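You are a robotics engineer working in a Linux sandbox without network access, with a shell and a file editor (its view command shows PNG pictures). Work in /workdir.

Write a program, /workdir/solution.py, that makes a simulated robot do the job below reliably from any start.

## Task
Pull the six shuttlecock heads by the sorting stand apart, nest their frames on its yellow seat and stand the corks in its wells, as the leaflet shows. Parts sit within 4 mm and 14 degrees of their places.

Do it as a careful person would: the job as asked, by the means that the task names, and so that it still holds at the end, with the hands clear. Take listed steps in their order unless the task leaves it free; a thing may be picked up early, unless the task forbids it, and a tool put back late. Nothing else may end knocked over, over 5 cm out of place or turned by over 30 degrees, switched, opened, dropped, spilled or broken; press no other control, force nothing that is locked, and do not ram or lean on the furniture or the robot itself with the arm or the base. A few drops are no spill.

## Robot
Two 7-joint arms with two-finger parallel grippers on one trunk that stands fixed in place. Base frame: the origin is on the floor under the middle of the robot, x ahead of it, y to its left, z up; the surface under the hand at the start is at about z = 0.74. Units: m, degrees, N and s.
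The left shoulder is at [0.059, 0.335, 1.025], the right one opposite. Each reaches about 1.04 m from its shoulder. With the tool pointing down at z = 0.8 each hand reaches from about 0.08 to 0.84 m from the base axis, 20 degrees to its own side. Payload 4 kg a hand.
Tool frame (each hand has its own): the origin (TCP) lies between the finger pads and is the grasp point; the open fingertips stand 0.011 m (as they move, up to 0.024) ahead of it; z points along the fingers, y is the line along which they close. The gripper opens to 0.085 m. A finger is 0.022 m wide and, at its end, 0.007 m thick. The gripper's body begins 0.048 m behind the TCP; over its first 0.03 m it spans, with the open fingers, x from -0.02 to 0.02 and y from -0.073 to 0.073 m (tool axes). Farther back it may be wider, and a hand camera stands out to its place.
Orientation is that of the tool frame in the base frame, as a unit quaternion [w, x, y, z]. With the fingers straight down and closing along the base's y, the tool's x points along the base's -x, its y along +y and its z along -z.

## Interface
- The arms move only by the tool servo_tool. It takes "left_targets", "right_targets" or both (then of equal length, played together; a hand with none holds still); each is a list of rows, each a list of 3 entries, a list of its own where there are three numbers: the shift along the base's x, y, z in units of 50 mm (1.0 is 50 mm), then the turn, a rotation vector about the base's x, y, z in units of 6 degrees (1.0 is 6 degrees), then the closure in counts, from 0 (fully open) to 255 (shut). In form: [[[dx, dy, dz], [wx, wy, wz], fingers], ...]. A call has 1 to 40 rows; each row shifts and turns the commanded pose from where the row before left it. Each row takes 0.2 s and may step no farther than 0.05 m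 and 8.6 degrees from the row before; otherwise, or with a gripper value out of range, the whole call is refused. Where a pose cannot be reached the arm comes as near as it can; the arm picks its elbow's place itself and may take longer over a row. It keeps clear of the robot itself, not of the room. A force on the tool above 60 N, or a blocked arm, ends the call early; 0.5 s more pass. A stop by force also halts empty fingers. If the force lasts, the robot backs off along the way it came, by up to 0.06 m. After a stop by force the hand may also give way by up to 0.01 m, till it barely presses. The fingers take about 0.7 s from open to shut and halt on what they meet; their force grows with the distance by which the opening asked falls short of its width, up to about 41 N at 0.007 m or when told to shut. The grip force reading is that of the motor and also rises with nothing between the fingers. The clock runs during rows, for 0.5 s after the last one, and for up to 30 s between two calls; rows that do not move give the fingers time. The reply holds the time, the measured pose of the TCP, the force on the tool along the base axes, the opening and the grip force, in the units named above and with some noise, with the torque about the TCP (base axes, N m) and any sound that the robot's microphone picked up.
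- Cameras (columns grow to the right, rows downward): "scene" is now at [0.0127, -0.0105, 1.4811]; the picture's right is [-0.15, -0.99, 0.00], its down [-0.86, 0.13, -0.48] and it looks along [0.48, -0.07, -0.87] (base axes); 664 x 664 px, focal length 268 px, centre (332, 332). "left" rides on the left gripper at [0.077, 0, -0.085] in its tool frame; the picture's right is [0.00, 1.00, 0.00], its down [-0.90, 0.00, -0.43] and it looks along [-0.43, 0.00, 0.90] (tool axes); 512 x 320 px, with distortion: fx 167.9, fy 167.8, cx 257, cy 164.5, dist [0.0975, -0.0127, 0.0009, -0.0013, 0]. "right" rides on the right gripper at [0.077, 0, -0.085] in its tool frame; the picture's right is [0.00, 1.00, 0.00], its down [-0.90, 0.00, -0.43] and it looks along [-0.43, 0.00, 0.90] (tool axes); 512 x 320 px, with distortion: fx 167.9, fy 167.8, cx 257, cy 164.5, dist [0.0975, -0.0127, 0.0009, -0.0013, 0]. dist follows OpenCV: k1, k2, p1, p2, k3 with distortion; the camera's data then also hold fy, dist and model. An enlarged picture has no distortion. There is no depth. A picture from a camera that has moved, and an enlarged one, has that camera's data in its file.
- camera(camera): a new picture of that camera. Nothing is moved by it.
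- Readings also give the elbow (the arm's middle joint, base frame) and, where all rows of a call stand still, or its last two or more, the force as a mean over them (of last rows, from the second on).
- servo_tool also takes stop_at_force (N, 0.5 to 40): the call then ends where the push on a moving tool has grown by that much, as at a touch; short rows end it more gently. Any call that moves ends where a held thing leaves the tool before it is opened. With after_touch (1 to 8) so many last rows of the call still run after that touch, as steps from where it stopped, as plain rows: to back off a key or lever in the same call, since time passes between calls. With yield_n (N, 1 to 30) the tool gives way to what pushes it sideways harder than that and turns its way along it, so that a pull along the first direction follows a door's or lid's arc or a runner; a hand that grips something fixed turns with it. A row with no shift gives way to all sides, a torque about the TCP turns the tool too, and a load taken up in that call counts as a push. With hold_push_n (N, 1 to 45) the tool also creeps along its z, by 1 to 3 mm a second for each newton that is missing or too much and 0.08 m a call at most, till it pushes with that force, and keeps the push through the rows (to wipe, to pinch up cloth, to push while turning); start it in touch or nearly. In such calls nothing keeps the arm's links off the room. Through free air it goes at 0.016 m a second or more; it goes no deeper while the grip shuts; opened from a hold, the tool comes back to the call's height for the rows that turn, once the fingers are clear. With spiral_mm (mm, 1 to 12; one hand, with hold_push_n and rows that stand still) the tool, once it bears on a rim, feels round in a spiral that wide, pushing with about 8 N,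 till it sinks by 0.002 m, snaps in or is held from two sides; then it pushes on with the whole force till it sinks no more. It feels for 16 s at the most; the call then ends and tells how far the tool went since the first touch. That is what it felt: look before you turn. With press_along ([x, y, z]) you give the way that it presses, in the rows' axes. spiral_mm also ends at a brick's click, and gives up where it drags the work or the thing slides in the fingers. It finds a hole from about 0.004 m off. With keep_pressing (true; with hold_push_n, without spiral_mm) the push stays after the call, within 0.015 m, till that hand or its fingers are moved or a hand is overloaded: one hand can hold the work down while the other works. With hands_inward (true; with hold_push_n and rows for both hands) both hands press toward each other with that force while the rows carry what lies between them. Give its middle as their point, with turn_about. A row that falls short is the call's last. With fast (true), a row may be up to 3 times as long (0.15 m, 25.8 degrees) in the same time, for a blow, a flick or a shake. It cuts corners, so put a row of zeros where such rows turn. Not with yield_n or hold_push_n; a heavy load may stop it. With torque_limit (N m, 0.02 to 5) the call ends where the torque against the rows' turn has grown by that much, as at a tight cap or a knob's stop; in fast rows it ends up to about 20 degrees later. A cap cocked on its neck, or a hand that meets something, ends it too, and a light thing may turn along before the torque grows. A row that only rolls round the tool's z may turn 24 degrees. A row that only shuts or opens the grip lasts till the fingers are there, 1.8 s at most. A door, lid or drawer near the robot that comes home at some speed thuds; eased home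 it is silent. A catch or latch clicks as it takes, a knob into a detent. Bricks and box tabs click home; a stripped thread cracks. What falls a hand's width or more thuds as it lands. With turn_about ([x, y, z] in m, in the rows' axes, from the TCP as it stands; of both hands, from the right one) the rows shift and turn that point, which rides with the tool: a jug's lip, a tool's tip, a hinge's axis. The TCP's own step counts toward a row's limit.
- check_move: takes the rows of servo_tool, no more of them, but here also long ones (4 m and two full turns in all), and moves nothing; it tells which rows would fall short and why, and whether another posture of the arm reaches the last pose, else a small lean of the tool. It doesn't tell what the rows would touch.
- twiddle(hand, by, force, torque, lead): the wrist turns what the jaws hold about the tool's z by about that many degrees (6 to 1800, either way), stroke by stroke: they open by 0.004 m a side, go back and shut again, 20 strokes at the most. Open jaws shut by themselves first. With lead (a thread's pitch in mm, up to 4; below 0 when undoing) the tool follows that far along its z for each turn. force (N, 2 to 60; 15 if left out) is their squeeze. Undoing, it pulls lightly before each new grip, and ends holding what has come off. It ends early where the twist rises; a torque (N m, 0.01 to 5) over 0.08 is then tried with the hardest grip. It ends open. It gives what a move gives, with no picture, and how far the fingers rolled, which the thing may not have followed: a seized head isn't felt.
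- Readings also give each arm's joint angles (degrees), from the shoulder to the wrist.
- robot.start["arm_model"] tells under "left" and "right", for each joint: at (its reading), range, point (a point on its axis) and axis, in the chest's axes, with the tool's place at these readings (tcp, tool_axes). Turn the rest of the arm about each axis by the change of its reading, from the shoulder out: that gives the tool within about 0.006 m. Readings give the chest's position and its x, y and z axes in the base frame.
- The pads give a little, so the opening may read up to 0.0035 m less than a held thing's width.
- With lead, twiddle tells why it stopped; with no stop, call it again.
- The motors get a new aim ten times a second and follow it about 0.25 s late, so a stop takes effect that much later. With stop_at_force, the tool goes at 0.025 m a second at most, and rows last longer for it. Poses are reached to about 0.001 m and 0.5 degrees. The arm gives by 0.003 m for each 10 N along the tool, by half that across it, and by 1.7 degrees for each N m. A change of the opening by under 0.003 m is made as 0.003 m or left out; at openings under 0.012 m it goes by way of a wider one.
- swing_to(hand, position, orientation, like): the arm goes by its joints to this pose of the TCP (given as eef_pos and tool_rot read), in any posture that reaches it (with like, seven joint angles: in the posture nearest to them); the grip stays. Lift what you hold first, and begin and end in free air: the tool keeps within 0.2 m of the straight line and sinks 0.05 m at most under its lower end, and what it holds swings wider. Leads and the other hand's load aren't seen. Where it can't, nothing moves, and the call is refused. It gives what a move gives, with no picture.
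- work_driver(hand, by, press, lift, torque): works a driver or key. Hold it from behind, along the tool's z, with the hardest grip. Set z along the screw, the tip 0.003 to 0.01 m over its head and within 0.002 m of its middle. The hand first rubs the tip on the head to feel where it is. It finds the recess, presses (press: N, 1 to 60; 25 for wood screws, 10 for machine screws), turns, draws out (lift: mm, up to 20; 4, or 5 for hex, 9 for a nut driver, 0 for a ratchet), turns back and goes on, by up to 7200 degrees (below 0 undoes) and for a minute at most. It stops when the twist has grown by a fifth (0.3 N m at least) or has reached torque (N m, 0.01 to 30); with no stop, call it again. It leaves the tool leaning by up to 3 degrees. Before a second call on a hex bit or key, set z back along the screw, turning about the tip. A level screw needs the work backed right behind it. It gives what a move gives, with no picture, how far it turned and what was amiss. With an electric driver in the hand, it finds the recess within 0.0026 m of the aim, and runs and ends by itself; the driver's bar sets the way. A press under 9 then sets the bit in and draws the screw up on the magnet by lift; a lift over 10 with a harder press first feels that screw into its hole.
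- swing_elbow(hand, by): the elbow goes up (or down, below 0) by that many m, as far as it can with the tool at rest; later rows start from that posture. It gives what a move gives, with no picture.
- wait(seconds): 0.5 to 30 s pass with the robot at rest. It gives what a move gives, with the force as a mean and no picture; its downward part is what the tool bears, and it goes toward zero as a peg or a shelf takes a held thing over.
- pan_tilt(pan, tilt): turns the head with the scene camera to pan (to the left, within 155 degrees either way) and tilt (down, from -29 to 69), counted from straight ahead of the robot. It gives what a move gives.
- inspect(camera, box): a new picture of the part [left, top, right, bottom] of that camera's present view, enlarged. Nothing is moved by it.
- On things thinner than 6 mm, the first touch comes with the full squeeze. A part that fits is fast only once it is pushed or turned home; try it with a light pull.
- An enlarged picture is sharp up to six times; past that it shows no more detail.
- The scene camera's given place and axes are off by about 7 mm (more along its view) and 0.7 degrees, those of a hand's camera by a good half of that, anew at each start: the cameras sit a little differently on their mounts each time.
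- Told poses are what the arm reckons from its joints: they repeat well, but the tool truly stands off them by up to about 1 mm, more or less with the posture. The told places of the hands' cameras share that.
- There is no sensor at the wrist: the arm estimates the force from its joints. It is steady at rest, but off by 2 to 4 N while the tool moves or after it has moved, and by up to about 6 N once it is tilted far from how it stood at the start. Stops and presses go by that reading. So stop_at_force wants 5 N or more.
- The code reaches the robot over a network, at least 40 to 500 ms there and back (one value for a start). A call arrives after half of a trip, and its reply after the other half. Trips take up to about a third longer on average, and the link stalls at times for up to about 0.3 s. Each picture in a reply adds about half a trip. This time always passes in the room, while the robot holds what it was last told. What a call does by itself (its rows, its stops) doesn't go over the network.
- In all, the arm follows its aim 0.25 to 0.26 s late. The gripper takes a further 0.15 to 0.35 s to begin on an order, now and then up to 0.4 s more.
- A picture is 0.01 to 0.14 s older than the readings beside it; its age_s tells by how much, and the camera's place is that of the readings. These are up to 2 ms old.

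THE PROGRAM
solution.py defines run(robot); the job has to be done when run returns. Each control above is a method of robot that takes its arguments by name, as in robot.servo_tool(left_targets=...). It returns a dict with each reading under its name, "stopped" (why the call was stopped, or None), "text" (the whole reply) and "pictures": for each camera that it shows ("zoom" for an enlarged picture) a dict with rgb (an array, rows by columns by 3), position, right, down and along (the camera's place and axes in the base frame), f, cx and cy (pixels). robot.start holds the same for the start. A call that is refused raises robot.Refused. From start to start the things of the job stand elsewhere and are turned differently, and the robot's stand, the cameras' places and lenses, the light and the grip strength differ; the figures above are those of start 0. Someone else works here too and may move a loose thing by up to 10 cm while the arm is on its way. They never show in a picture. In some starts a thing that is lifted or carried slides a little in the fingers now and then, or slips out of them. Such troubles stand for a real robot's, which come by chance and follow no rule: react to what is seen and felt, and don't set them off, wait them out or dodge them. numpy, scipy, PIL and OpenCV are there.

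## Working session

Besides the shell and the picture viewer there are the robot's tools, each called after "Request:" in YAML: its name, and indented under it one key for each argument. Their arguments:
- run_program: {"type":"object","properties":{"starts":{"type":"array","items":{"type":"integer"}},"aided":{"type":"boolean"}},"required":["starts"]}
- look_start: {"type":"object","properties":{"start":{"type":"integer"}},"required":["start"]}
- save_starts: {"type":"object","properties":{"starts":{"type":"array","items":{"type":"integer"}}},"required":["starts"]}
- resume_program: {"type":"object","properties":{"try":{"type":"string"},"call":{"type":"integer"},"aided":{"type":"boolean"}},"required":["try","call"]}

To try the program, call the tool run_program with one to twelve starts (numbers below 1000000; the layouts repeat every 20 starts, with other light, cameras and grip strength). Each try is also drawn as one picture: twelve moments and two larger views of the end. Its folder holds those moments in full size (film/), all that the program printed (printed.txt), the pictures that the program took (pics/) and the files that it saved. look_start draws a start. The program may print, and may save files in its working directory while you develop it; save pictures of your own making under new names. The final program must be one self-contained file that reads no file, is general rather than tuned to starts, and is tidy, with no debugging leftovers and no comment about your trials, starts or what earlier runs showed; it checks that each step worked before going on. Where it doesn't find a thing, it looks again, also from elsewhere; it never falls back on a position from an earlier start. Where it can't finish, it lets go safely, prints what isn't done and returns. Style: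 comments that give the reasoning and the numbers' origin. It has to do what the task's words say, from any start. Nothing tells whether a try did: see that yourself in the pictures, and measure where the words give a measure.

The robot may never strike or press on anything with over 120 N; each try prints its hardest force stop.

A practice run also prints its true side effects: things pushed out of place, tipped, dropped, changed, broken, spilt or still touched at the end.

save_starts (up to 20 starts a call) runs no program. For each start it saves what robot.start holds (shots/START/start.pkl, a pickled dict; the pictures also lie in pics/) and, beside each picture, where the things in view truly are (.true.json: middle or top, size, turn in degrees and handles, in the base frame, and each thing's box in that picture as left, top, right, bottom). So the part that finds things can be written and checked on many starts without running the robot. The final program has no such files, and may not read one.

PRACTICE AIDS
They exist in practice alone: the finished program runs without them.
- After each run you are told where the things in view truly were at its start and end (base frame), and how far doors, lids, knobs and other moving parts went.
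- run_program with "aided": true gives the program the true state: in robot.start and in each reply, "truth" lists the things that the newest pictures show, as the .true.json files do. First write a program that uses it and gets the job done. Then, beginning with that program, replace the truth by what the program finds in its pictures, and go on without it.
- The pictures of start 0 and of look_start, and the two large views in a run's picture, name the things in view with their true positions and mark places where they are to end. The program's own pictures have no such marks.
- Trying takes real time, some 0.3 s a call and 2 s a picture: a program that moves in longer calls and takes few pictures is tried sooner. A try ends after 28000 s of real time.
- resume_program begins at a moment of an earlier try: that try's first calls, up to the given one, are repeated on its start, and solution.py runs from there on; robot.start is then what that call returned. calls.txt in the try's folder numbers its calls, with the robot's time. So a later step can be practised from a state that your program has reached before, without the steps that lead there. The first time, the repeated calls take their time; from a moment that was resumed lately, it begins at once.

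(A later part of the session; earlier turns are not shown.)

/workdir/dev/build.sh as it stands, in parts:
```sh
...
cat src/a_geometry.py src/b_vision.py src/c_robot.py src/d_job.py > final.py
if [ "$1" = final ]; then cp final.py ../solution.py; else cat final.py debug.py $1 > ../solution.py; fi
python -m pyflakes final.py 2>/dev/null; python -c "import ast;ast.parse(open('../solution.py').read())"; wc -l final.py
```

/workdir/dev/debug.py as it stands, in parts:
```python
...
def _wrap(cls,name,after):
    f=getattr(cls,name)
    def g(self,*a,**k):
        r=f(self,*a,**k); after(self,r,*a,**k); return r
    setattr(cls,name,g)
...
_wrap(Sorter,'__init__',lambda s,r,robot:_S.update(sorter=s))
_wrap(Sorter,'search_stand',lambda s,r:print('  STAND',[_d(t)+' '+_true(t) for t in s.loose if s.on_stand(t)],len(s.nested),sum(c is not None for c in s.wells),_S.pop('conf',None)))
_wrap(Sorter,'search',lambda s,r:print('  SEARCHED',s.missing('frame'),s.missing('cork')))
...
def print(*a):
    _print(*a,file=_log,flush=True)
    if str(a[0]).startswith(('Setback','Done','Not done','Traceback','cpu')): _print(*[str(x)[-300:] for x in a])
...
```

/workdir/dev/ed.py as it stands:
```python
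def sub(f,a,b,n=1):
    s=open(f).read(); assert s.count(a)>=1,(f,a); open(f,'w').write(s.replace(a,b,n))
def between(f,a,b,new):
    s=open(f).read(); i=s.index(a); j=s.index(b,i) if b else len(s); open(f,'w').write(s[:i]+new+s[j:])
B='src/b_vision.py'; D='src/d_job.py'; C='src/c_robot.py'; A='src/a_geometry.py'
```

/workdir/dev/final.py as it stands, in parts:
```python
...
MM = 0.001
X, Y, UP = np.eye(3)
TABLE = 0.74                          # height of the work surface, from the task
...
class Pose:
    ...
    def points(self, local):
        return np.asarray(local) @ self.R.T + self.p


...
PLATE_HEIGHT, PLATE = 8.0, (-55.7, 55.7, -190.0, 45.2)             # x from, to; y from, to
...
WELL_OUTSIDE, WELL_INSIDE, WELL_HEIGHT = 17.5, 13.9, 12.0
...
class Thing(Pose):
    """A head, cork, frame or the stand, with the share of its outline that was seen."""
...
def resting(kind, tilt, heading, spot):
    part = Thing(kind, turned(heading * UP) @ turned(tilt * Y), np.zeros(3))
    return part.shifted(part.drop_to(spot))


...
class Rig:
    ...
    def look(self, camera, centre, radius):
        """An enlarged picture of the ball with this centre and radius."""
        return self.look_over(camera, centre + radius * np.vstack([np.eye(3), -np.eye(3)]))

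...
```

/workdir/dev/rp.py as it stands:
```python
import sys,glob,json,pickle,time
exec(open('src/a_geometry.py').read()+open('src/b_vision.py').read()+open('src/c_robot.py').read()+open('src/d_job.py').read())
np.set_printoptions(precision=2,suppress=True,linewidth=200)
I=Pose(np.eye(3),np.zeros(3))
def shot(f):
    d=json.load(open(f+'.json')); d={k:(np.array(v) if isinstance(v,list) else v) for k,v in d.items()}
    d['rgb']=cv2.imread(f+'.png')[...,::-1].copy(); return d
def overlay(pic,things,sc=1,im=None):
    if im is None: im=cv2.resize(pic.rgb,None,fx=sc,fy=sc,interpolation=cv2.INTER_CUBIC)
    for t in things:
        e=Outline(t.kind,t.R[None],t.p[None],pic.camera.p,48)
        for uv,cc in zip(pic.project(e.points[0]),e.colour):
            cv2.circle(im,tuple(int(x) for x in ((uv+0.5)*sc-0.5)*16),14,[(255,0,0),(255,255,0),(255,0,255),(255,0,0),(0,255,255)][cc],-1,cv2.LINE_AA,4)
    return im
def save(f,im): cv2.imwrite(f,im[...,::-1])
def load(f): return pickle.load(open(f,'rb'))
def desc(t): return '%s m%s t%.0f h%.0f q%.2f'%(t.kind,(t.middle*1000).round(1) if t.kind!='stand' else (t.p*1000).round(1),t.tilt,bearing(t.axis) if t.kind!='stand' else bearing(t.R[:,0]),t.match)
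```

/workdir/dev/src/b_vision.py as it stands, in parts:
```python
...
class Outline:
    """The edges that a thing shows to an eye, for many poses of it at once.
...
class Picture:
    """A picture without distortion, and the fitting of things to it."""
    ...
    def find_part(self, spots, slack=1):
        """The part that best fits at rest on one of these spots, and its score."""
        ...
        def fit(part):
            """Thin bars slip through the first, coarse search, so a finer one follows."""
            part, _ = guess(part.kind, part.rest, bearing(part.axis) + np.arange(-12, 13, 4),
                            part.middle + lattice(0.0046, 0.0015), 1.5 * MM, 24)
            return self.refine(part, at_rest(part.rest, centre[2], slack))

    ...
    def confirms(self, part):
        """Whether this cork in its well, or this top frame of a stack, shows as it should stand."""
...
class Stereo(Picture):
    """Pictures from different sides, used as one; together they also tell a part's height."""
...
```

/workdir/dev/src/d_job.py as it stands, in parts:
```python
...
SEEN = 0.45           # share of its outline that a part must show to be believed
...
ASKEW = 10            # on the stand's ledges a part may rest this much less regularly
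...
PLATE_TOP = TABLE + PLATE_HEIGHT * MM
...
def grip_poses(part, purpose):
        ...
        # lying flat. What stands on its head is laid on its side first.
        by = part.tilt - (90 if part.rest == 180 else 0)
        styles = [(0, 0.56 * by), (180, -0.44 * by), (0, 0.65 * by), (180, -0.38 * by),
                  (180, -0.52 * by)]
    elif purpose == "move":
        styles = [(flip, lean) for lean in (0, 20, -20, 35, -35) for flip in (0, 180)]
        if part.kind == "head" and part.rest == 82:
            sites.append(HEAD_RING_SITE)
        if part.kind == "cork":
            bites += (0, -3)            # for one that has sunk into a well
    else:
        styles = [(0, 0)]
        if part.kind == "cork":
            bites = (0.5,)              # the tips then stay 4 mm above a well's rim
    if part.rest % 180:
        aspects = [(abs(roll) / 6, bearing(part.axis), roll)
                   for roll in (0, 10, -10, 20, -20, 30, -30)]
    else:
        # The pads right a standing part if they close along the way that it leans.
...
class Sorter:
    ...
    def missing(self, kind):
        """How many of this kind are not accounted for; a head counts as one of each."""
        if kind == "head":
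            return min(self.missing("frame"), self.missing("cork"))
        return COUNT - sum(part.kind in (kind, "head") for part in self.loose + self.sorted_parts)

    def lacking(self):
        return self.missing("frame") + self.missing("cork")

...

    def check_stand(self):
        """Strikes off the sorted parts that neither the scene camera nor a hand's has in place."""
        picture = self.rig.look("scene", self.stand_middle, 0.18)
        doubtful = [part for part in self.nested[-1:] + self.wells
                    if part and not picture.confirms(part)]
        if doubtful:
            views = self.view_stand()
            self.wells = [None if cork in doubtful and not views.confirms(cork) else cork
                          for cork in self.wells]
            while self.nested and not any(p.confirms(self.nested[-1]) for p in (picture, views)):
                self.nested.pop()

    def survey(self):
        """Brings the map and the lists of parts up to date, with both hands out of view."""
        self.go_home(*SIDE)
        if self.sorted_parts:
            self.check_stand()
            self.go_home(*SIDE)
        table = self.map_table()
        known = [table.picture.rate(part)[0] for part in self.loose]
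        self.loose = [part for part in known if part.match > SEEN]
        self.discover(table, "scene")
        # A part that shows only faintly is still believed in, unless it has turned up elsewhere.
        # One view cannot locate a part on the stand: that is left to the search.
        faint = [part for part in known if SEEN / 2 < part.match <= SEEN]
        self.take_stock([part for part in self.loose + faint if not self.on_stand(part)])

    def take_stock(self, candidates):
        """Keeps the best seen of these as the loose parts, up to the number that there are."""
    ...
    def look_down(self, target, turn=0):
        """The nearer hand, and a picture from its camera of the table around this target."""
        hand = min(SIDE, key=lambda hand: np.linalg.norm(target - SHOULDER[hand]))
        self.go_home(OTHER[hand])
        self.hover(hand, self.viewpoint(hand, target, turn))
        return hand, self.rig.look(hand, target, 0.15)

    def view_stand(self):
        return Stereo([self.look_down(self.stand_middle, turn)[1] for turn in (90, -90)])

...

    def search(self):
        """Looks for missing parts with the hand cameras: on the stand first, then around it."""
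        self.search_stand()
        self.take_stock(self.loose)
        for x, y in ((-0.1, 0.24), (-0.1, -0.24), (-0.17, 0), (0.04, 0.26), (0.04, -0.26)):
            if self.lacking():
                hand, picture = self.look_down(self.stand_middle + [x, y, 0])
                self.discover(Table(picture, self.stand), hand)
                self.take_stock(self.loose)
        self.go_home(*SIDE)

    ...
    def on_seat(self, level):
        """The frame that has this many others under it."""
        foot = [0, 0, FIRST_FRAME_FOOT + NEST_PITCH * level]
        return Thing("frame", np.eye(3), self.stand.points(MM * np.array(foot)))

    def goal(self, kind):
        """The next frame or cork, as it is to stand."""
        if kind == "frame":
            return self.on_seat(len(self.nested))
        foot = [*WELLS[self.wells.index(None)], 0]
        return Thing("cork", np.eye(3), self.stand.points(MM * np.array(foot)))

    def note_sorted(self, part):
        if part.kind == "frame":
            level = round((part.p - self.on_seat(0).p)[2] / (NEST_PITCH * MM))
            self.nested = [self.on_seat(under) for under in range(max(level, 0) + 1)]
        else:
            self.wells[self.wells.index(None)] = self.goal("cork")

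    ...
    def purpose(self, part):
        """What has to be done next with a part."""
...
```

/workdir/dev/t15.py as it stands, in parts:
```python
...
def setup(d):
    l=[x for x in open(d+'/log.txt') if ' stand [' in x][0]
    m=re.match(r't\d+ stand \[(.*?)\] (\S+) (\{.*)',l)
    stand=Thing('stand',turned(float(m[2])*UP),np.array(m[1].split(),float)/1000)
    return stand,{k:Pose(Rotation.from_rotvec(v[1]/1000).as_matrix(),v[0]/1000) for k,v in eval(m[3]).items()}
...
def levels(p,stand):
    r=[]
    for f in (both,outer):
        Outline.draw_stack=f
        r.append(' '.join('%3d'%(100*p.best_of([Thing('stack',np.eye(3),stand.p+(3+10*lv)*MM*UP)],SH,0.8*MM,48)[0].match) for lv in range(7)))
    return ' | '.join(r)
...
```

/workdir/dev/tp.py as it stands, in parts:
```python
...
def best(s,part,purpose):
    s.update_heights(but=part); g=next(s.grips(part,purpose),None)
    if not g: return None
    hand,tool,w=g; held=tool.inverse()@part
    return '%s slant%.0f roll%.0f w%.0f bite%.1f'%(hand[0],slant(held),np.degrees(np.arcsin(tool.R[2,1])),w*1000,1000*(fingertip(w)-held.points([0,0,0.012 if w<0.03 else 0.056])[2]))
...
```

Request:
run_program:
  starts: [0,1,4,7,9,12,14,17]
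  aided: true

```text
start 0: the program ran to its end; ended at 998 s after 517 calls; force stops 0; side effects: none; picture: runs/022_start0/film.png
truly, at the start (base frame, m): used cork middle [0.43, 0.195, 0.753], turned -63.0 degrees; used frame middle [0.442, 0.171, 0.757], turned -63.0 degrees; used cork middle [0.321, 0.098, 0.753], turned 97.0 degrees; used frame middle [0.318, 0.124, 0.757], turned 97.0 degrees; used cork middle [0.338, 0.013, 0.753], turned -54.0 degrees; used frame middle [0.354, -0.008, 0.757], turned -54.0 degrees; used cork middle [0.256, -0.084, 0.753], turned -71.0 degrees; used frame middle [0.265, -0.109, 0.757], turned -71.0 degrees; used cork middle [0.327, -0.24, 0.753], turned 72.0 degrees; used frame middle [0.335, -0.215, 0.757], turned 72.0 degrees; used cork middle [0.516, -0.271, 0.753], turned -77.0 degrees; used frame middle [0.522, -0.297, 0.757], turned -77.0 degrees; setting cone middle [0.45, 0.375, 0.775], turned 90.0 degrees; leaflet middle [0.698, 0.0, 0.873], turned -74.0 degrees; setting cone middle [0.52, 0.415, 0.775], turned 90.0 degrees; setting cone middle [0.375, 0.375, 0.775], turned 90.0 degrees
truly, at the end (base frame, m): used cork middle [0.445, -0.141, 0.759], turned 168.0 degrees; used frame middle [0.47, 0.023, 0.822], turned 101.0 degrees; used cork middle [0.494, -0.045, 0.759], turned 85.0 degrees; used frame middle [0.469, 0.022, 0.781], turned 104.0 degrees; used cork middle [0.494, -0.141, 0.759], turned -170.0 degrees; used frame middle [0.47, 0.022, 0.771], turned 101.0 degrees; used cork middle [0.445, -0.045, 0.759], turned 154.0 degrees; used frame middle [0.469, 0.022, 0.801], turned 102.0 degrees; used cork middle [0.445, -0.092, 0.76], turned -169.0 degrees; used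 frame middle [0.469, 0.022, 0.791], turned -68.0 degrees; used cork middle [0.494, -0.093, 0.759], turned -178.0 degrees; used frame middle [0.47, 0.022, 0.811], turned 99.0 degrees; red thumb nut middle [0.39, -0.6, 0.864], turned -90.0 degrees; setting cone middle [0.45, 0.45, 0.775], turned 90.0 degrees; setting cone middle [0.375, 0.45, 0.775], turned 90.0 degrees; drive wheel middle [0.39, -0.659, 0.814], turned -90.0 degrees
Setback: the frame met something above its place.
INJECT sortcork 1.24
Setback: injected slip.
INJECT sortcork 0.88
Setback: injected slip.
Done: six frames are nested on the seat, and a cork stands in each well.
cpu 34

start 1: the program ran to its end; ended at 548 s after 267 calls; force stops 0; side effects: none; picture: runs/022_start1/film.png
truly, at the start (base frame, m): used cork middle [0.457, 0.207, 0.753], turned -36.0 degrees; used frame middle [0.478, 0.192, 0.757], turned -36.0 degrees; used cork middle [0.39, -0.004, 0.753], turned 92.0 degrees; used frame middle [0.389, 0.022, 0.757], turned 92.0 degrees; used cork middle [0.316, 0.113, 0.753], turned -102.0 degrees; used frame middle [0.311, 0.087, 0.757], turned -102.0 degrees; used cork middle [0.343, -0.053, 0.753], turned -86.0 degrees; used frame middle [0.344, -0.079, 0.757], turned -86.0 degrees; used cork middle [0.285, -0.222, 0.753], turned 47.0 degrees; used frame middle [0.303, -0.202, 0.757], turned 47.0 degrees; used cork middle [0.485, -0.181, 0.753], turned -74.0 degrees; used frame middle [0.492, -0.206, 0.757], turned -74.0 degrees; leaflet middle [0.686, -0.047, 0.873], turned -73.0 degrees; setting cone middle [0.45, 0.375, 0.775], turned 90.0 degrees; setting cone middle [0.52, 0.415, 0.775], turned 90.0 degrees; setting cone middle [0.375,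 0.375, 0.775], turned 90.0 degrees
truly, at the end (base frame, m): used cork middle [0.413, 0.211, 0.751], turned -140.0 degrees; used frame middle [0.281, -0.079, 0.76], turned -100.0 degrees; used cork middle [0.39, -0.004, 0.753], turned 92.0 degrees; used frame middle [0.389, 0.022, 0.757], turned 92.0 degrees; used cork middle [0.388, -0.222, 0.751], turned 140.0 degrees; used frame middle [0.436, 0.127, 0.76], turned 100.0 degrees; used cork middle [0.353, -0.102, 0.751], turned 140.0 degrees; used frame middle [0.303, -0.162, 0.76], turned 87.0 degrees; used cork middle [0.348, 0.017, 0.753], turned -27.0 degrees; used frame middle [0.35, -0.009, 0.757], turned -27.0 degrees; used cork middle [0.316, 0.175, 0.751], turned -164.0 degrees; used frame middle [0.365, 0.103, 0.76], turned 62.0 degrees; red thumb nut middle [0.39, -0.6, 0.864], turned -90.0 degrees; setting cone middle [0.45, 0.45, 0.775], turned 90.0 degrees; setting cone middle [0.375, 0.45, 0.775], turned 90.0 degrees; drive wheel middle [0.39, -0.659, 0.814], turned -90.0 degrees
INJECT head 1.08
Setback: injected slip.
Setback: no hand can get at the head.
Setback: no hand can get at the head.
Setback: no hand can get at the head.
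Setback: no hand can get at the head.
Setback: no hand can get at the head.
Setback: no hand can get at the head.
Setback: no hand can get at the head.
Setback: no hand can get at the head.
Setback: no hand can get at the head.
Setback: no hand can get at the head.
Not done: 6 of the frames are not nested, and 6 of the wells are empty.
cpu 39

start 4: the program ran to its end; ended at 1292 s after 717 calls; force stops 0; side effects: none; picture: runs/022_start4/film.png
truly, at the start (base frame, m): used cork middle [0.495, 0.265, 0.753], turned -49.0 degrees; used frame middle [0.512, 0.245, 0.757], turned -49.0 degrees; used cork middle [0.419, 0.279, 0.753], turned 103.0 degrees; used frame middle [0.413, 0.304, 0.757], turned 103.0 degrees; used cork middle [0.306, 0.182, 0.753], turned -85.0 degrees; used frame middle [0.308, 0.156, 0.757], turned -85.0 degrees; used cork middle [0.449, 0.066, 0.753], turned -97.0 degrees; used frame middle [0.446, 0.04, 0.757], turned -97.0 degrees; used cork middle [0.41, -0.072, 0.753], turned 63.0 degrees; used frame middle [0.422, -0.049, 0.757], turned 63.0 degrees; used cork middle [0.604, -0.028, 0.753], turned -49.0 degrees; used frame middle [0.621, -0.047, 0.757], turned -49.0 degrees; setting cone middle [0.5, 0.525, 0.775], turned 90.0 degrees; setting cone middle [0.425, 0.525, 0.775], turned 90.0 degrees; setting cone middle [0.57, 0.565, 0.775], turned 90.0 degrees; setting cone middle [0.5, 0.6, 0.775], turned 90.0 degrees
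truly, at the end (base frame, m): used cork middle [0.544, 0.01, 0.759], turned -17.0 degrees; used frame middle [0.52, 0.172, 0.781], turned 85.0 degrees; used cork middle [0.495, 0.057, 0.759], turned -169.0 degrees; used frame middle [0.52, 0.172, 0.811], turned -84.0 degrees; used cork middle [0.544, 0.105, 0.759], turned 105.0 degrees; used frame middle [0.52, 0.172, 0.771], turned 101.0 degrees; used cork middle [0.496, 0.105, 0.759], turned 144.0 degrees; used frame middle [0.52, 0.172, 0.791], turned 70.0 degrees; used cork middle [0.544, 0.057, 0.759], turned -101.0 degrees; used frame middle [0.52, 0.172, 0.801], turned -107.0 degrees; used cork middle [0.496, 0.009, 0.759], turned -37.0 degrees; used frame middle [0.52, 0.172, 0.822], turned 11.0 degrees; red thumb nut middle [0.44, -0.45, 0.864], turned -90.0 degrees; wheel guard middle [0.44, -0.55, 0.86], turned -90.0 degrees; drive wheel middle [0.44, -0.509, 0.814], turned -90.0 degrees; drive wheel middle [0.44, -0.591, 0.814], turned -90.0 degrees
INJECT head 0.88
Setback: injected slip.
INJECT cork 0.18
Setback: injected slip.
INJECT head 0.47
Setback: injected slip.
INJECT sortframe 0.88
Setback: injected slip.
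INJECT sortcork 0.89
Setback: injected slip.
Done: six frames are nested on the seat, and a cork stands in each well.
cpu 95

start 7: the program ran to its end; ended at 1232 s after 651 calls; force stops 0; side effects: none; picture: runs/022_start7/film.png
truly, at the start (base frame, m): used cork middle [0.561, 0.185, 0.753], turned -25.0 degrees; used frame middle [0.585, 0.174, 0.757], turned -25.0 degrees; used cork middle [0.281, 0.079, 0.753], turned 83.0 degrees; used frame middle [0.284, 0.105, 0.757], turned 83.0 degrees; used cork middle [0.27, -0.032, 0.753], turned -41.0 degrees; used frame middle [0.29, -0.049, 0.757], turned -41.0 degrees; used cork middle [0.366, -0.052, 0.753], turned -92.0 degrees; used frame middle [0.365, -0.078, 0.757], turned -92.0 degrees; used cork middle [0.28, -0.188, 0.753], turned 51.0 degrees; used frame middle [0.296, -0.168, 0.757], turned 51.0 degrees; used cork middle [0.521, -0.228, 0.753], turned -48.0 degrees; used frame middle [0.538, -0.247, 0.757], turned -48.0 degrees; setting cone middle [0.45, 0.375, 0.775], turned 90.0 degrees; setting cone middle [0.375, 0.375, 0.775], turned 90.0 degrees; setting cone middle [0.52, 0.415, 0.775], turned 90.0 degrees; setting cone middle [0.45, 0.45, 0.775], turned 90.0 degrees
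truly, at the end (base frame, m): used cork middle [0.494, -0.045, 0.76], turned 86.0 degrees; used frame middle [0.47, 0.022, 0.801], turned 4.0 degrees; used cork middle [0.446, -0.141, 0.759], turned 170.0 degrees; used frame middle [0.47, 0.022, 0.811], turned 110.0 degrees; used cork middle [0.445, -0.093, 0.76], turned -74.0 degrees; used frame middle [0.47, 0.022, 0.78], turned -102.0 degrees; used cork middle [0.446, -0.045, 0.759], turned -95.0 degrees; used frame middle [0.47, 0.022, 0.79], turned -101.0 degrees; used cork middle [0.494, -0.093, 0.759], turned -105.0 degrees; used frame middle [0.47, 0.022, 0.822], turned -99.0 degrees; used cork middle [0.494, -0.142, 0.759], turned 170.0 degrees; used frame middle [0.47, 0.022, 0.771], turned 100.0 degrees; red thumb nut middle [0.39, -0.6, 0.864], turned -90.0 degrees; setting cone middle [0.45, 0.45, 0.775], turned 90.0 degrees; setting cone middle [0.375, 0.45, 0.775], turned 90.0 degrees; drive wheel middle [0.39, -0.659, 0.814], turned -90.0 degrees
INJECT sortframe 0.89
Setback: injected slip.
INJECT sortframe 0.71
Setback: injected slip.
INJECT sortcork 0.88
Setback: injected slip.
INJECT sortcork 0.83
Setback: injected slip.
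INJECT sortcork 0.88
Setback: injected slip.
Setback: the fingers missed the cork.
Setback: the fingers missed the cork.
Done: six frames are nested on the seat, and a cork stands in each well.
cpu 108

start 9: the program ran to its end; ended at 1091 s after 590 calls; force stops 0; side effects: none; picture: runs/022_start9/film.png
truly, at the start (base frame, m): used cork middle [0.484, 0.32, 0.753], turned -60.0 degrees; used frame middle [0.497, 0.298, 0.757], turned -60.0 degrees; used cork middle [0.381, 0.163, 0.753], turned 78.0 degrees; used frame middle [0.387, 0.189, 0.757], turned 78.0 degrees; used cork middle [0.279, 0.144, 0.753], turned -73.0 degrees; used frame middle [0.286, 0.119, 0.757], turned -73.0 degrees; used cork middle [0.253, 0.058, 0.753], turned -81.0 degrees; used frame middle [0.257, 0.032, 0.757], turned -81.0 degrees; used cork middle [0.36, -0.109, 0.753], turned 66.0 degrees; used frame middle [0.37, -0.085, 0.757], turned 66.0 degrees; used cork middle [0.471, -0.108, 0.753], turned -33.0 degrees; used frame middle [0.493, -0.122, 0.757], turned -33.0 degrees; setting cone middle [0.52, 0.515, 0.775], turned 90.0 degrees; setting cone middle [0.45, 0.475, 0.775], turned 90.0 degrees; setting cone middle [0.45, 0.55, 0.775], turned 90.0 degrees; setting cone middle [0.375, 0.475, 0.775], turned 90.0 degrees
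truly, at the end (base frame, m): used cork middle [0.494, -0.04, 0.759], turned -169.0 degrees; used frame middle [0.47, 0.122, 0.811], turned -79.0 degrees; used cork middle [0.494, 0.006, 0.759], turned 169.0 degrees; used frame middle [0.47, 0.123, 0.771], turned 98.0 degrees; used cork middle [0.446, -0.04, 0.759], turned 90.0 degrees; used frame middle [0.47, 0.122, 0.821], turned 75.0 degrees; used cork middle [0.446, 0.056, 0.759], turned 136.0 degrees; used frame middle [0.469, 0.123, 0.79], turned 99.0 degrees; used cork middle [0.494, 0.056, 0.759], turned 85.0 degrees; used frame middle [0.47, 0.123, 0.8], turned -105.0 degrees; used cork middle [0.446, 0.008, 0.759], turned 62.0 degrees; used frame middle [0.469, 0.123, 0.781], turned 121.0 degrees; red thumb nut middle [0.39, -0.5, 0.864], turned -90.0 degrees; wheel guard middle [0.39, -0.6, 0.86], turned -90.0 degrees; drive wheel middle [0.39, -0.559, 0.814], turned -90.0 degrees; setting cone middle [0.45, 0.475, 0.775], turned 90.0 degrees
INJECT sortframe 0.75
Setback: injected slip.
INJECT sortframe 0.75
Setback: injected slip.
Setback: the frame is no longer where it was.
Done: six frames are nested on the seat, and a cork stands in each well.
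cpu 42

start 12: the program ran to its end; ended at 1282 s after 666 calls; force stops 0; side effects: none; picture: runs/022_start12/film.png
truly, at the start (base frame, m): used cork middle [0.555, 0.126, 0.753], turned -71.0 degrees; used frame middle [0.564, 0.101, 0.757], turned -71.0 degrees; used cork middle [0.298, 0.057, 0.753], turned 34.0 degrees; used frame middle [0.319, 0.071, 0.757], turned 34.0 degrees; used cork middle [0.333, -0.045, 0.753], turned -57.0 degrees; used frame middle [0.347, -0.067, 0.757], turned -57.0 degrees; used cork middle [0.336, -0.153, 0.753], turned -114.0 degrees; used frame middle [0.325, -0.177, 0.757], turned -114.0 degrees; used cork middle [0.405, -0.224, 0.753], turned 57.0 degrees; used frame middle [0.419, -0.202, 0.757], turned 57.0 degrees; used cork middle [0.438, -0.296, 0.753], turned -22.0 degrees; used frame middle [0.462, -0.306, 0.757], turned -22.0 degrees; setting cone middle [0.5, 0.325, 0.775], turned 90.0 degrees; leaflet middle [0.704, -0.174, 0.873], turned -98.0 degrees; setting cone middle [0.425, 0.325, 0.775], turned 90.0 degrees; setting cone middle [0.57, 0.365, 0.775], turned 90.0 degrees
truly, at the end (base frame, m): used cork middle [0.497, -0.191, 0.759], turned -80.0 degrees; used frame middle [0.519, -0.028, 0.801], turned -101.0 degrees; used cork middle [0.543, -0.191, 0.759], turned -133.0 degrees; used frame middle [0.52, -0.027, 0.822], turned 48.0 degrees; used cork middle [0.544, -0.095, 0.76], turned 95.0 degrees; used frame middle [0.519, -0.027, 0.791], turned 96.0 degrees; used cork middle [0.496, -0.143, 0.759], turned -90.0 degrees; used frame middle [0.52, -0.028, 0.771], turned -104.0 degrees; used cork middle [0.544, -0.142, 0.759], turned 169.0 degrees; used frame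 middle [0.519, -0.028, 0.781], turned -101.0 degrees; used cork middle [0.496, -0.095, 0.759], turned 155.0 degrees; used frame middle [0.52, -0.027, 0.811], turned 71.0 degrees; red thumb nut middle [0.44, -0.65, 0.864], turned -90.0 degrees; setting cone middle [0.425, 0.4, 0.775], turned 90.0 degrees; scrap tray middle [0.39, -0.51, 0.755], turned -90.0 degrees; setting cone middle [0.5, 0.4, 0.775], turned 90.0 degrees
INJECT cork 0.80
Setback: injected slip.
INJECT frame 1.09
Setback: injected slip.
INJECT sortframe 0.85
Setback: injected slip.
Setback: the right hand lost its part.
INJECT sortframe 0.62
Setback: injected slip.
INJECT sortcork 0.90
Setback: injected slip.
Done: six frames are nested on the seat, and a cork stands in each well.
cpu 69

start 14: the program ran to its end; ended at 1577 s after 790 calls; force stops 0; side effects: none; picture: runs/022_start14/film.png
truly, at the start (base frame, m): used cork middle [0.57, 0.093, 0.753], turned -45.0 degrees; used frame middle [0.589, 0.075, 0.757], turned -45.0 degrees; used cork middle [0.453, 0.099, 0.753], turned 74.0 degrees; used frame middle [0.46, 0.124, 0.757], turned 74.0 degrees; used cork middle [0.467, 0.006, 0.753], turned -43.0 degrees; used frame middle [0.486, -0.012, 0.757], turned -43.0 degrees; used cork middle [0.512, -0.107, 0.753], turned -109.0 degrees; used frame middle [0.504, -0.132, 0.757], turned -109.0 degrees; used cork middle [0.494, -0.246, 0.753], turned 85.0 degrees; used frame middle [0.497, -0.22, 0.757], turned 85.0 degrees; used cork middle [0.6, -0.295, 0.753], turned -56.0 degrees; used frame middle [0.615, -0.316, 0.757], turned -56.0 degrees; setting cone middle [0.525, 0.325, 0.775], turned 90.0 degrees; setting cone middle [0.6, 0.325, 0.775],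 turned 90.0 degrees; setting cone middle [0.525, 0.4, 0.775], turned 90.0 degrees; red speed band middle [0.435, 0.384, 0.759], turned 90.0 degrees
truly, at the end (base frame, m): used cork middle [0.644, -0.095, 0.76], turned -124.0 degrees; used frame middle [0.62, -0.028, 0.79], turned -101.0 degrees; used cork middle [0.644, -0.19, 0.76], turned -151.0 degrees; used frame middle [0.62, -0.027, 0.771], turned -116.0 degrees; used cork middle [0.644, -0.142, 0.759], turned -29.0 degrees; used frame middle [0.62, -0.027, 0.81], turned 100.0 degrees; used cork middle [0.596, -0.094, 0.759], turned 121.0 degrees; used frame middle [0.62, -0.028, 0.781], turned 102.0 degrees; used cork middle [0.596, -0.19, 0.759], turned -160.0 degrees; used frame middle [0.62, -0.027, 0.8], turned 102.0 degrees; used cork middle [0.596, -0.143, 0.759], turned 71.0 degrees; used frame middle [0.62, -0.027, 0.821], turned 67.0 degrees; red thumb nut middle [0.54, -0.65, 0.864], turned -90.0 degrees; green speed band middle [0.435, 0.48, 0.759], turned 90.0 degrees; blue speed band middle [0.435, 0.432, 0.759], turned 90.0 degrees; red speed band middle [0.435, 0.384, 0.759], turned 90.0 degrees
INJECT cork 0.33
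Setback: injected slip.
INJECT sortframe 0.94
Setback: injected slip.
INJECT sortframe 0.61
Setback: injected slip.
INJECT sortframe 1.06
Setback: injected slip.
INJECT sortcork 0.99
Setback: injected slip.
Not done: 6 of the frames are not nested, and 0 of the wells are empty.
cpu 177

start 17: the program ran to its end; ended at 1290 s after 662 calls; force stops 0; side effects: none; picture: runs/022_start17/film.png
truly, at the start (base frame, m): used cork middle [0.489, 0.163, 0.753], turned -40.0 degrees; used frame middle [0.509, 0.147, 0.757], turned -40.0 degrees; used cork middle [0.367, 0.058, 0.753], turned 99.0 degrees; used frame middle [0.363, 0.084, 0.757], turned 99.0 degrees; used cork middle [0.445, -0.012, 0.753], turned -95.0 degrees; used frame middle [0.443, -0.038, 0.757], turned -95.0 degrees; used cork middle [0.475, -0.106, 0.753], turned -100.0 degrees; used frame middle [0.47, -0.131, 0.757], turned -100.0 degrees; used cork middle [0.442, -0.323, 0.753], turned 54.0 degrees; used frame middle [0.458, -0.302, 0.757], turned 54.0 degrees; used cork middle [0.586, -0.259, 0.753], turned -47.0 degrees; used frame middle [0.603, -0.278, 0.757], turned -47.0 degrees; setting cone middle [0.475, 0.325, 0.775], turned 90.0 degrees; scrap tray middle [0.44, -0.51, 0.755], turned -90.0 degrees; setting cone middle [0.55, 0.325, 0.775], turned 90.0 degrees; red thumb nut middle [0.49, -0.65, 0.864], turned -90.0 degrees
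truly, at the end (base frame, m): used cork middle [0.593, -0.095, 0.759], turned 95.0 degrees; used frame middle [0.57, -0.027, 0.811], turned 101.0 degrees; used cork middle [0.546, -0.094, 0.759], turned -140.0 degrees; used frame middle [0.57, -0.027, 0.801], turned 100.0 degrees; used cork middle [0.594, -0.143, 0.759], turned 90.0 degrees; used frame middle [0.57, -0.028, 0.781], turned 101.0 degrees; used cork middle [0.594, -0.19, 0.76], turned 99.0 degrees; used frame middle [0.57, -0.027, 0.822], turned 99.0 degrees; used cork middle [0.546, -0.142, 0.76], turned 109.0 degrees; used frame middle [0.57, -0.027, 0.771], turned 104.0 degrees; used cork middle [0.546, -0.191, 0.759], turned 75.0 degrees; used frame middle [0.57, -0.027, 0.791], turned 109.0 degrees; red thumb nut middle [0.49, -0.65, 0.864], turned -90.0 degrees; green speed band middle [0.385, 0.48, 0.759], turned 90.0 degrees; blue speed band middle [0.385, 0.432, 0.759], turned 90.0 degrees; setting cone middle [0.475, 0.4, 0.775], turned 90.0 degrees
INJECT cork 0.44
Setback: injected slip.
INJECT cork 0.72
Setback: injected slip.
INJECT sortframe 0.82
Setback: injected slip.
Setback: the frame is no longer where it was.
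INJECT sortcork 0.90
Setback: injected slip.
Done: six frames are nested on the seat, and a cork stands in each well.
cpu 89
```

```bash
cd /workdir/dev; L=../runs/022_start14/log.txt; grep -nE "SURVEY|STAND|INJECT" $L | sed 's/c0:0...//g; s/sC0[^ ]*//g; s/  */ /g' | awk 'NR>17' | cut -c1-220; echo; grep -n -B6 -A3 "met something" ../runs/022_start0/log.txt | sed 's/c0:0...//g' | cut -c1-170
```

```text
102:t677 SURVEY 16 f0:0.67 f76:0.66 f0:0.63 f0:0.53 f0:0.50 f0:0.50 nested 0 wells 0 
107:t710 SURVEY 17 f0:0.67 f0:0.63 f0:0.58 f0:0.53 f0:0.50 f0:0.50 nested 0 wells 0 
110:INJECT drop sortframe left frame m[495.2 -45.3 823.2] t2 h-166 q0.68
112:t732 SURVEY 18 f76:0.67 f76:0.67 f0:0.63 f0:0.52 f0:0.50 f0:0.49 nested 0 wells 0 
117:t769 SURVEY 19 f76:0.67 f0:0.63 f0:0.52 f0:0.50 f0:0.50 f0:0.49 nested 0 wells 0 
122:t802 SURVEY 20 f0:0.60 f0:0.62 f0:0.52 f0:0.50 f0:0.49 f0:0.46 nested 0 wells 0 
127:t830 SURVEY 21 f0:0.62 f0:0.60 f0:0.52 f0:0.50 f0:0.49 nested 1 wells 0 sF0.88(0.05)
132:t854 SURVEY 22 f0:0.63 f0:0.61 f0:0.52 f0:0.49 nested 2 wells 0 sF0.90(0.09)
137:t878 SURVEY 23 f0:0.61 f0:0.53 f0:0.49 nested 3 wells 0 sF0.77(0.04)
145:t915 SURVEY 24 f0:0.60 f0:0.52 nested 3 wells 0 sF0.30(0.04) 2F0.30(0.22) sF0.60(0.30)
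147: STAND [] 3 0 ['2F0.31(0.17)']
158:t1016 SURVEY 25 f0:0.60 nested 3 wells 0 sF0.08(0.07) 2F0.35(0.32) sF0.25(0.08) 2F0.12(0.35) sF0.48(0.25)
160: STAND [] 3 0 ['2F0.12(0.36)']
164:INJECT drop sortframe left frame m[619.8 -27.4 872.4] t0 h114 q0.72
173:t1116 SURVEY 26 nested 0 wells 0 sF0.25(0.22) 2F0.08(0.08) sF0.13(0.25) 2F0.05(0.08) sF0.08(0.13) 2F0.05(0.05)
175: STAND [] 0 0 ['2F0.03(0.05)']
181:t1208 SURVEY 27 nested 0 wells 1 
184:INJECT drop sortcork right cork m[ 624. -142.3 803.3] t0 h-24 q0.95
186:t1229 SURVEY 28 nested 0 wells 1 
189: STAND ['cork m[ 600.2 -144.6 768.5] t115 h164 q0.95 TRUE!! e[ 0.2 -0.6 1.5] dt7'] 0 1 ['2F0.06(0.09)', '2C0.03/4/3.9']
195:t1327 SURVEY 29 c79:0.95 nested 0 wells 1 
200:t1357 SURVEY 30 nested 0 wells 1 
205:t1385 SURVEY 31 nested 0 wells 2 
210:t1413 SURVEY 32 nested 0 wells 3 
215:t1439 SURVEY 33 nested 0 wells 4 
220:t1463 SURVEY 34 nested 0 wells 5 
225:t1489 SURVEY 35 nested 0 wells 5 
230:t1516 SURVEY 36 nested 0 wells 6 
232: STAND [] 0 6 ['2F0.04(0.05)']

84-  exam left cork d [0.3 1.6 0.7] ang 1.5 q0.84 TRUE e[-0.9  0.6 -0.1] dt-1 #24 J[ -8  56 -35 101  -4  68 139] P[  47  -27   75 -163] 
85-  down left cork m[279.3 126.5 751.7] t0 h-5 q0.84 low 740.2 lean 50 [-5.9, -5.7]
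86-t633 SURVEY 13      f0:0.73  f0:0.64 f0:0.59 f0:0.50 f0:0.47 f0:0.47 nested 0 wells 0 
87-  close right frame m[269.    5.3 760.3] t1 h157 q0.75 d [1.1 0.8 0.2] 3 TRUE e[-0.   0.3  0.3] dt1
88-  take right lean 0 roll 0 w 0.0397 J[ 44  36 -19 115  20  33 -92] P[ 41   0  32 -73]
89-  exam right frame d [ 0.1  0.3 -0.3] ang 0.4 q0.61 TRUE e[ 1.4 -0.2  0.1] dt-0 #25 J[ 27  44 -22  81  16  59 -67] P[ 57   1  58 -54] 
90:Setback: the frame met something above its place.
91-  exam right frame d [-0.5  0.3 -0.5] ang 3.0 q0.68 TRUE e[ 0.7 -0.5  0.4] dt-2 #26 J[ 56  48 -20  74  15  61 -97] P[ 59   2  60 -85] 
92-  down right frame m[279.2 198.3 761. ] t0 h145 q0.68 low 740.9 lean 1 [-17.1, -17.0, -13.0, -13.0]
93-t668 SURVEY 14       f0:0.69 f0:0.64 f0:0.59 f0:0.50 f0:0.48 f0:0.47 nested 0 wells 0 
```

```bash
cd /workdir/dev; sed -n 141,147p ../runs/022_start14/log.txt | cut -c1-200; cat > t16.py <<'EOF'
exec(open('t15.py').read().split("if __name__")[0])
d='../runs/022_start14'; stand,corr=setup(d); ims=[]
zs=[z for z in sorted(glob.glob(d+'/pics/*_zoom.json')) if 0.985<json.load(open(z))['position'][2]<1.0 and json.load(open(z))['f']<330]
print([z[-14:-10] for z in zs])
for z in [z for z in zs if int(z[-13:-10])>int(sys.argv[1])][:2]:
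    p=Picture(shot(z[:-5]),corr['right']); print(z,p.camera.p,levels(p,stand))
    Outline.draw_stack=both
    ims.append(overlay(p,[Thing('stack',np.eye(3),stand.p+33*MM*UP)],2))
h=min(i.shape[0] for i in ims); save('m.png',np.hstack([i[:h] for i in ims]))
EOF
python t16.py 430
```

```text
  down left frame m[618.7 -27.4 801.7] t0 h-177 q0.46 low 781.7 lean 3 None
  NOT CONFIRMED sF0.30(0.04) #34
  NOT CONFIRMED sF0.30(0.04) #35
  NOT CONFIRMED 2F0.30(0.22) #36
t915 SURVEY 24 c0:0.92 c0:0.92 c0:0.90 c0:0.90 c0:0.90 c0:0.84 f0:0.60 f0:0.52 nested 3 wells 0 sF0.30(0.04) 2F0.30(0.22) sF0.60(0.30)
  NOT CONFIRMED 2F0.31(0.17) #37
  STAND [] 3 0 ['2F0.31(0.17)']
['/012', '/015', '/019', '/022', '/518', '/520', '/524', '/526', '/530', '/533', '/534', '/536', '/537', '/540', '/541', '/544', '/545', '/565', '/567', '/571', '/573', '/577', '/580', '/581', '/583', '/584', '/587', '/588', '/591', '/592', '/609', '/611', '/615', '/617', '/620', '/623', '/624', '/626', '/627', '/631', '/632', '/635', '/636', '/671', '/673', '/676', '/679', '/680', '/682', '/683', '/686', '/690', '/691', '/832', '/834', '/837', '/840', '/841', '/843', '/844', '/847', '/850', '/851']
../runs/022_start14/pics/518_zoom.json [ 0.57 -0.04  0.99]  26  10  12  57  33   8  13 |   2   9  27  97  81  31  25
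../runs/022_start14/pics/520_zoom.json [ 0.63 -0.18  0.99]  14  15  17   5   6  12  10 |  20  15   7   3   1  13  13
```

View /workdir/dev/m.png

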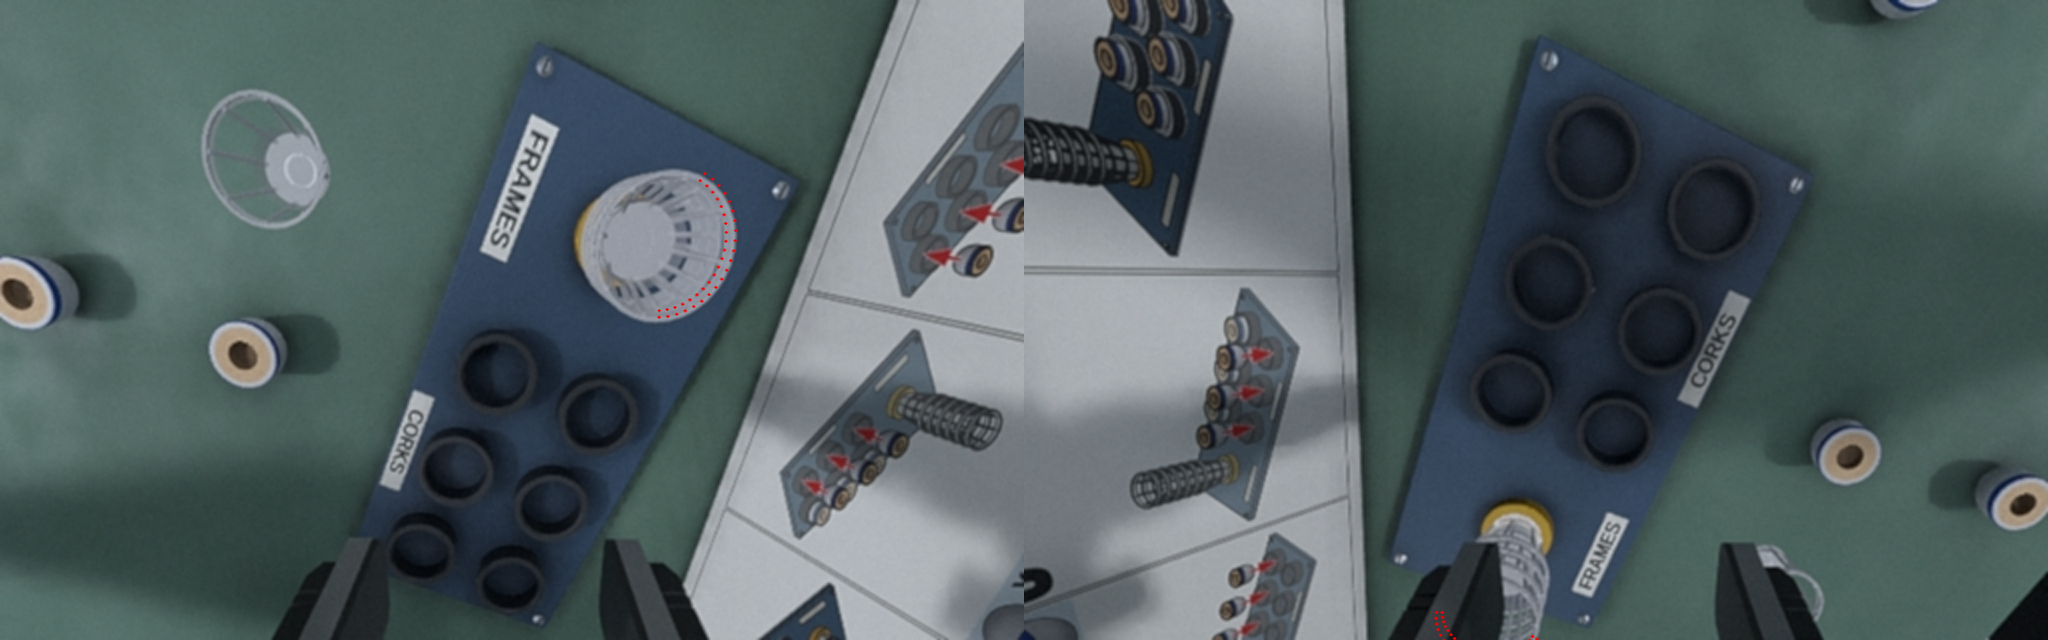

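```bash
cd /workdir/dev; python - <<'EOF'
exec(open('ed.py').read())
between(D,'    def check_stand(self):','    def survey(self):','''    def check_stand(self):
        """Strikes off the sorted parts that neither the scene camera nor a hand's has in place."""
        picture = self.rig.look("scene", self.stand_middle, 0.18)
        if self.nested and not picture.confirms(self.nested[-1]):
            self.count_stack(self.view_stand("frame"))
        doubtful = [cork for cork in self.wells if cork and not picture.confirms(cork)]
        if doubtful:
            views = self.view_stand("cork")
            self.wells = [None if cork in doubtful and not views.confirms(cork) else cork
                          for cork in self.wells]

    def count_stack(self, views):
        """The highest ring that shows is the top of the stack."""
        self.nested += [self.on_seat(len(self.nested) + k) for k in range(self.missing("frame"))]
        while self.nested and not views.confirms(self.nested[-1]):
            self.nested.pop()

''')
between(D,'    def view_stand(self):','    def search(self):','''    def stand_half(self, kind):
        """The middle of the stack, or of the wells."""
        return self.stand.points(MM * np.array([0, 0, 30] if kind == "frame" else [0, -115, 0]))

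    def view_stand(self, kind):
        """Two opposite views of one half of the stand; the fingers would hide its far end."""
        return Stereo([self.look_down(self.stand_half(kind), turn)[1] for turn in (90, -90)])

    def search_stand(self, half):
        """Looks for parts that have fallen onto the stand, or of themselves into their place."""
        views = self.view_stand(half)
        if self.missing(half) > 0 and self.purpose(self.goal(half)) == "sort":
            if half == "frame":
                self.count_stack(views)
            elif views.confirms(self.goal(half)):
                self.note_sorted(self.goal(half))
        spots = self.table.CELLS[::2, ::2][self.table.ledges[::2, ::2]] * [1, 1, 0]
        spots = spots[np.linalg.norm((spots - self.stand_half(half))[:, :2], axis=1) < 0.095]
        while self.lacking():
            known = self.loose + self.sorted_parts
            for part in known:
                spots = spots[np.linalg.norm((spots - part.middle)[:, :2], axis=1) > 0.022]
            levels = PLATE_TOP + MM * np.array([-PLATE_HEIGHT, 0, WELL_HEIGHT / 2, WELL_HEIGHT])
            part, _ = max((views.find_part(spots + level * UP, ASKEW) for level in levels),
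                          key=lambda fit: fit[1])
            if part.match < SEEN or self.missing(part.kind) < 1 or any(map(part.overlaps, known)):
                break
            self.loose.append(part)
        self.take_stock(self.loose)

''')
sub(D,'''        self.search_stand()
        self.take_stock(self.loose)
''','''        for half in sorted(("frame", "cork"), key=self.missing, reverse=True):
            if self.lacking():
                self.search_stand(half)
''')
sub(D,'''        if part.kind == "cork":
            bites += (0, -3)            # for one that has sunk into a well
''','''        bites += (0, -3)                # friction holds a round part just above its widest
''')
sub('debug.py',"_wrap(Sorter,'search_stand',lambda s,r:print('  STAND',","_wrap(Sorter,'search_stand',lambda s,r,half:print('  STAND',half,")
EOF
cat > t17.py <<'EOF'
exec(open('tp.py').read().split("if __name__")[0])
from scipy.spatial import cKDTree
s=setup('015',2); base=list(s.loose); rng=np.random.default_rng(1); c=np.array([0.40,-0.1,TABLE])
K=[('head',82),('frame',76),('frame',0),('cork',79),('cork',0),('frame',180)]
for a,b in [(0,0),(0,1),(0,2),(0,3),(1,1),(1,2),(2,2),(2,3),(3,3),(3,4),(1,3),(5,2)]:
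    bad=0;N=25
    for k in range(N):
        p=resting(*K[a],rng.uniform(0,360),c); ang=rng.uniform(0,6.28); h=rng.uniform(0,360); gap=rng.uniform(0,0.006); T=cKDTree(p.skin)
        for d in np.arange(0.08,0.01,-0.001):
            q=resting(*K[b],h,c+d*np.array([np.cos(ang),np.sin(ang),0]))
            if T.query(q.skin)[0].min()<gap+0.002: break
        s.loose=[p,q]
        if not (best(s,p,'move') or best(s,q,'move')): bad+=1
    print(K[a],K[b],bad,'/',N)
EOF
time python t17.py
```

```text
('head', 82) ('head', 82) 0 / 25
('head', 82) ('frame', 76) 0 / 25
('head', 82) ('frame', 0) 0 / 25
('head', 82) ('cork', 79) 0 / 25
('frame', 76) ('frame', 76) 0 / 25
('frame', 76) ('frame', 0) 0 / 25
('frame', 0) ('frame', 0) 0 / 25
('frame', 0) ('cork', 79) 0 / 25
('cork', 79) ('cork', 79) 0 / 25
('cork', 79) ('cork', 0) 0 / 25
('frame', 76) ('cork', 79) 0 / 25
('frame', 180) ('frame', 0) 0 / 25
real	1m32.231s
user	1m31.518s
sys	0m0.162s
```

```bash
cd /workdir/dev; cat > t18.py <<'EOF'
exec(open('tp.py').read().split("if __name__")[0])
s=setup('015',2); c=np.array([0.40,-0.1,TABLE])
for hq in (90,-90):
  for dx in (0.033,0.036,0.04,0.044):
    r=[]
    for dy in np.arange(-0.03,0.031,0.01):
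        p=resting('head',82,90,c); q=resting('head',82,hq,c+[dx,dy,0]); s.loose=[p,q]
        r.append('P' if best(s,p,'pull') or best(s,q,'pull') else 'm' if best(s,p,'move') or best(s,q,'move') else '-')
    print(hq,dx,''.join(r))
EOF
python t18.py; time python tp.py 2>&1 | cut -c1-200 | grep -v "^[1-6] \['"
```

```text
90 0.033 PmmmmmP
90 0.036 PmmmmmP
90 0.04 PPmmmPP
90 0.044 PPPPPPP
-90 0.033 mmmmmmP
-90 0.036 mmmmmmP
-90 0.04 mmmmmmP
-90 0.044 PmmmmmP
    {'pull': 90, 'move': 2, 'none': 0}
    {'pull': 83, 'move': 3, 'none': 0}
    {'pull': 86, 'move': 4, 'none': 0}
    {'pull': 65, 'move': 4, 'none': 0}
    {'pull': 87, 'move': 2, 'none': 0}
    {'pull': 82, 'move': 4, 'none': 0}
real	0m58.896s
user	0m58.823s
sys	0m0.176s
```

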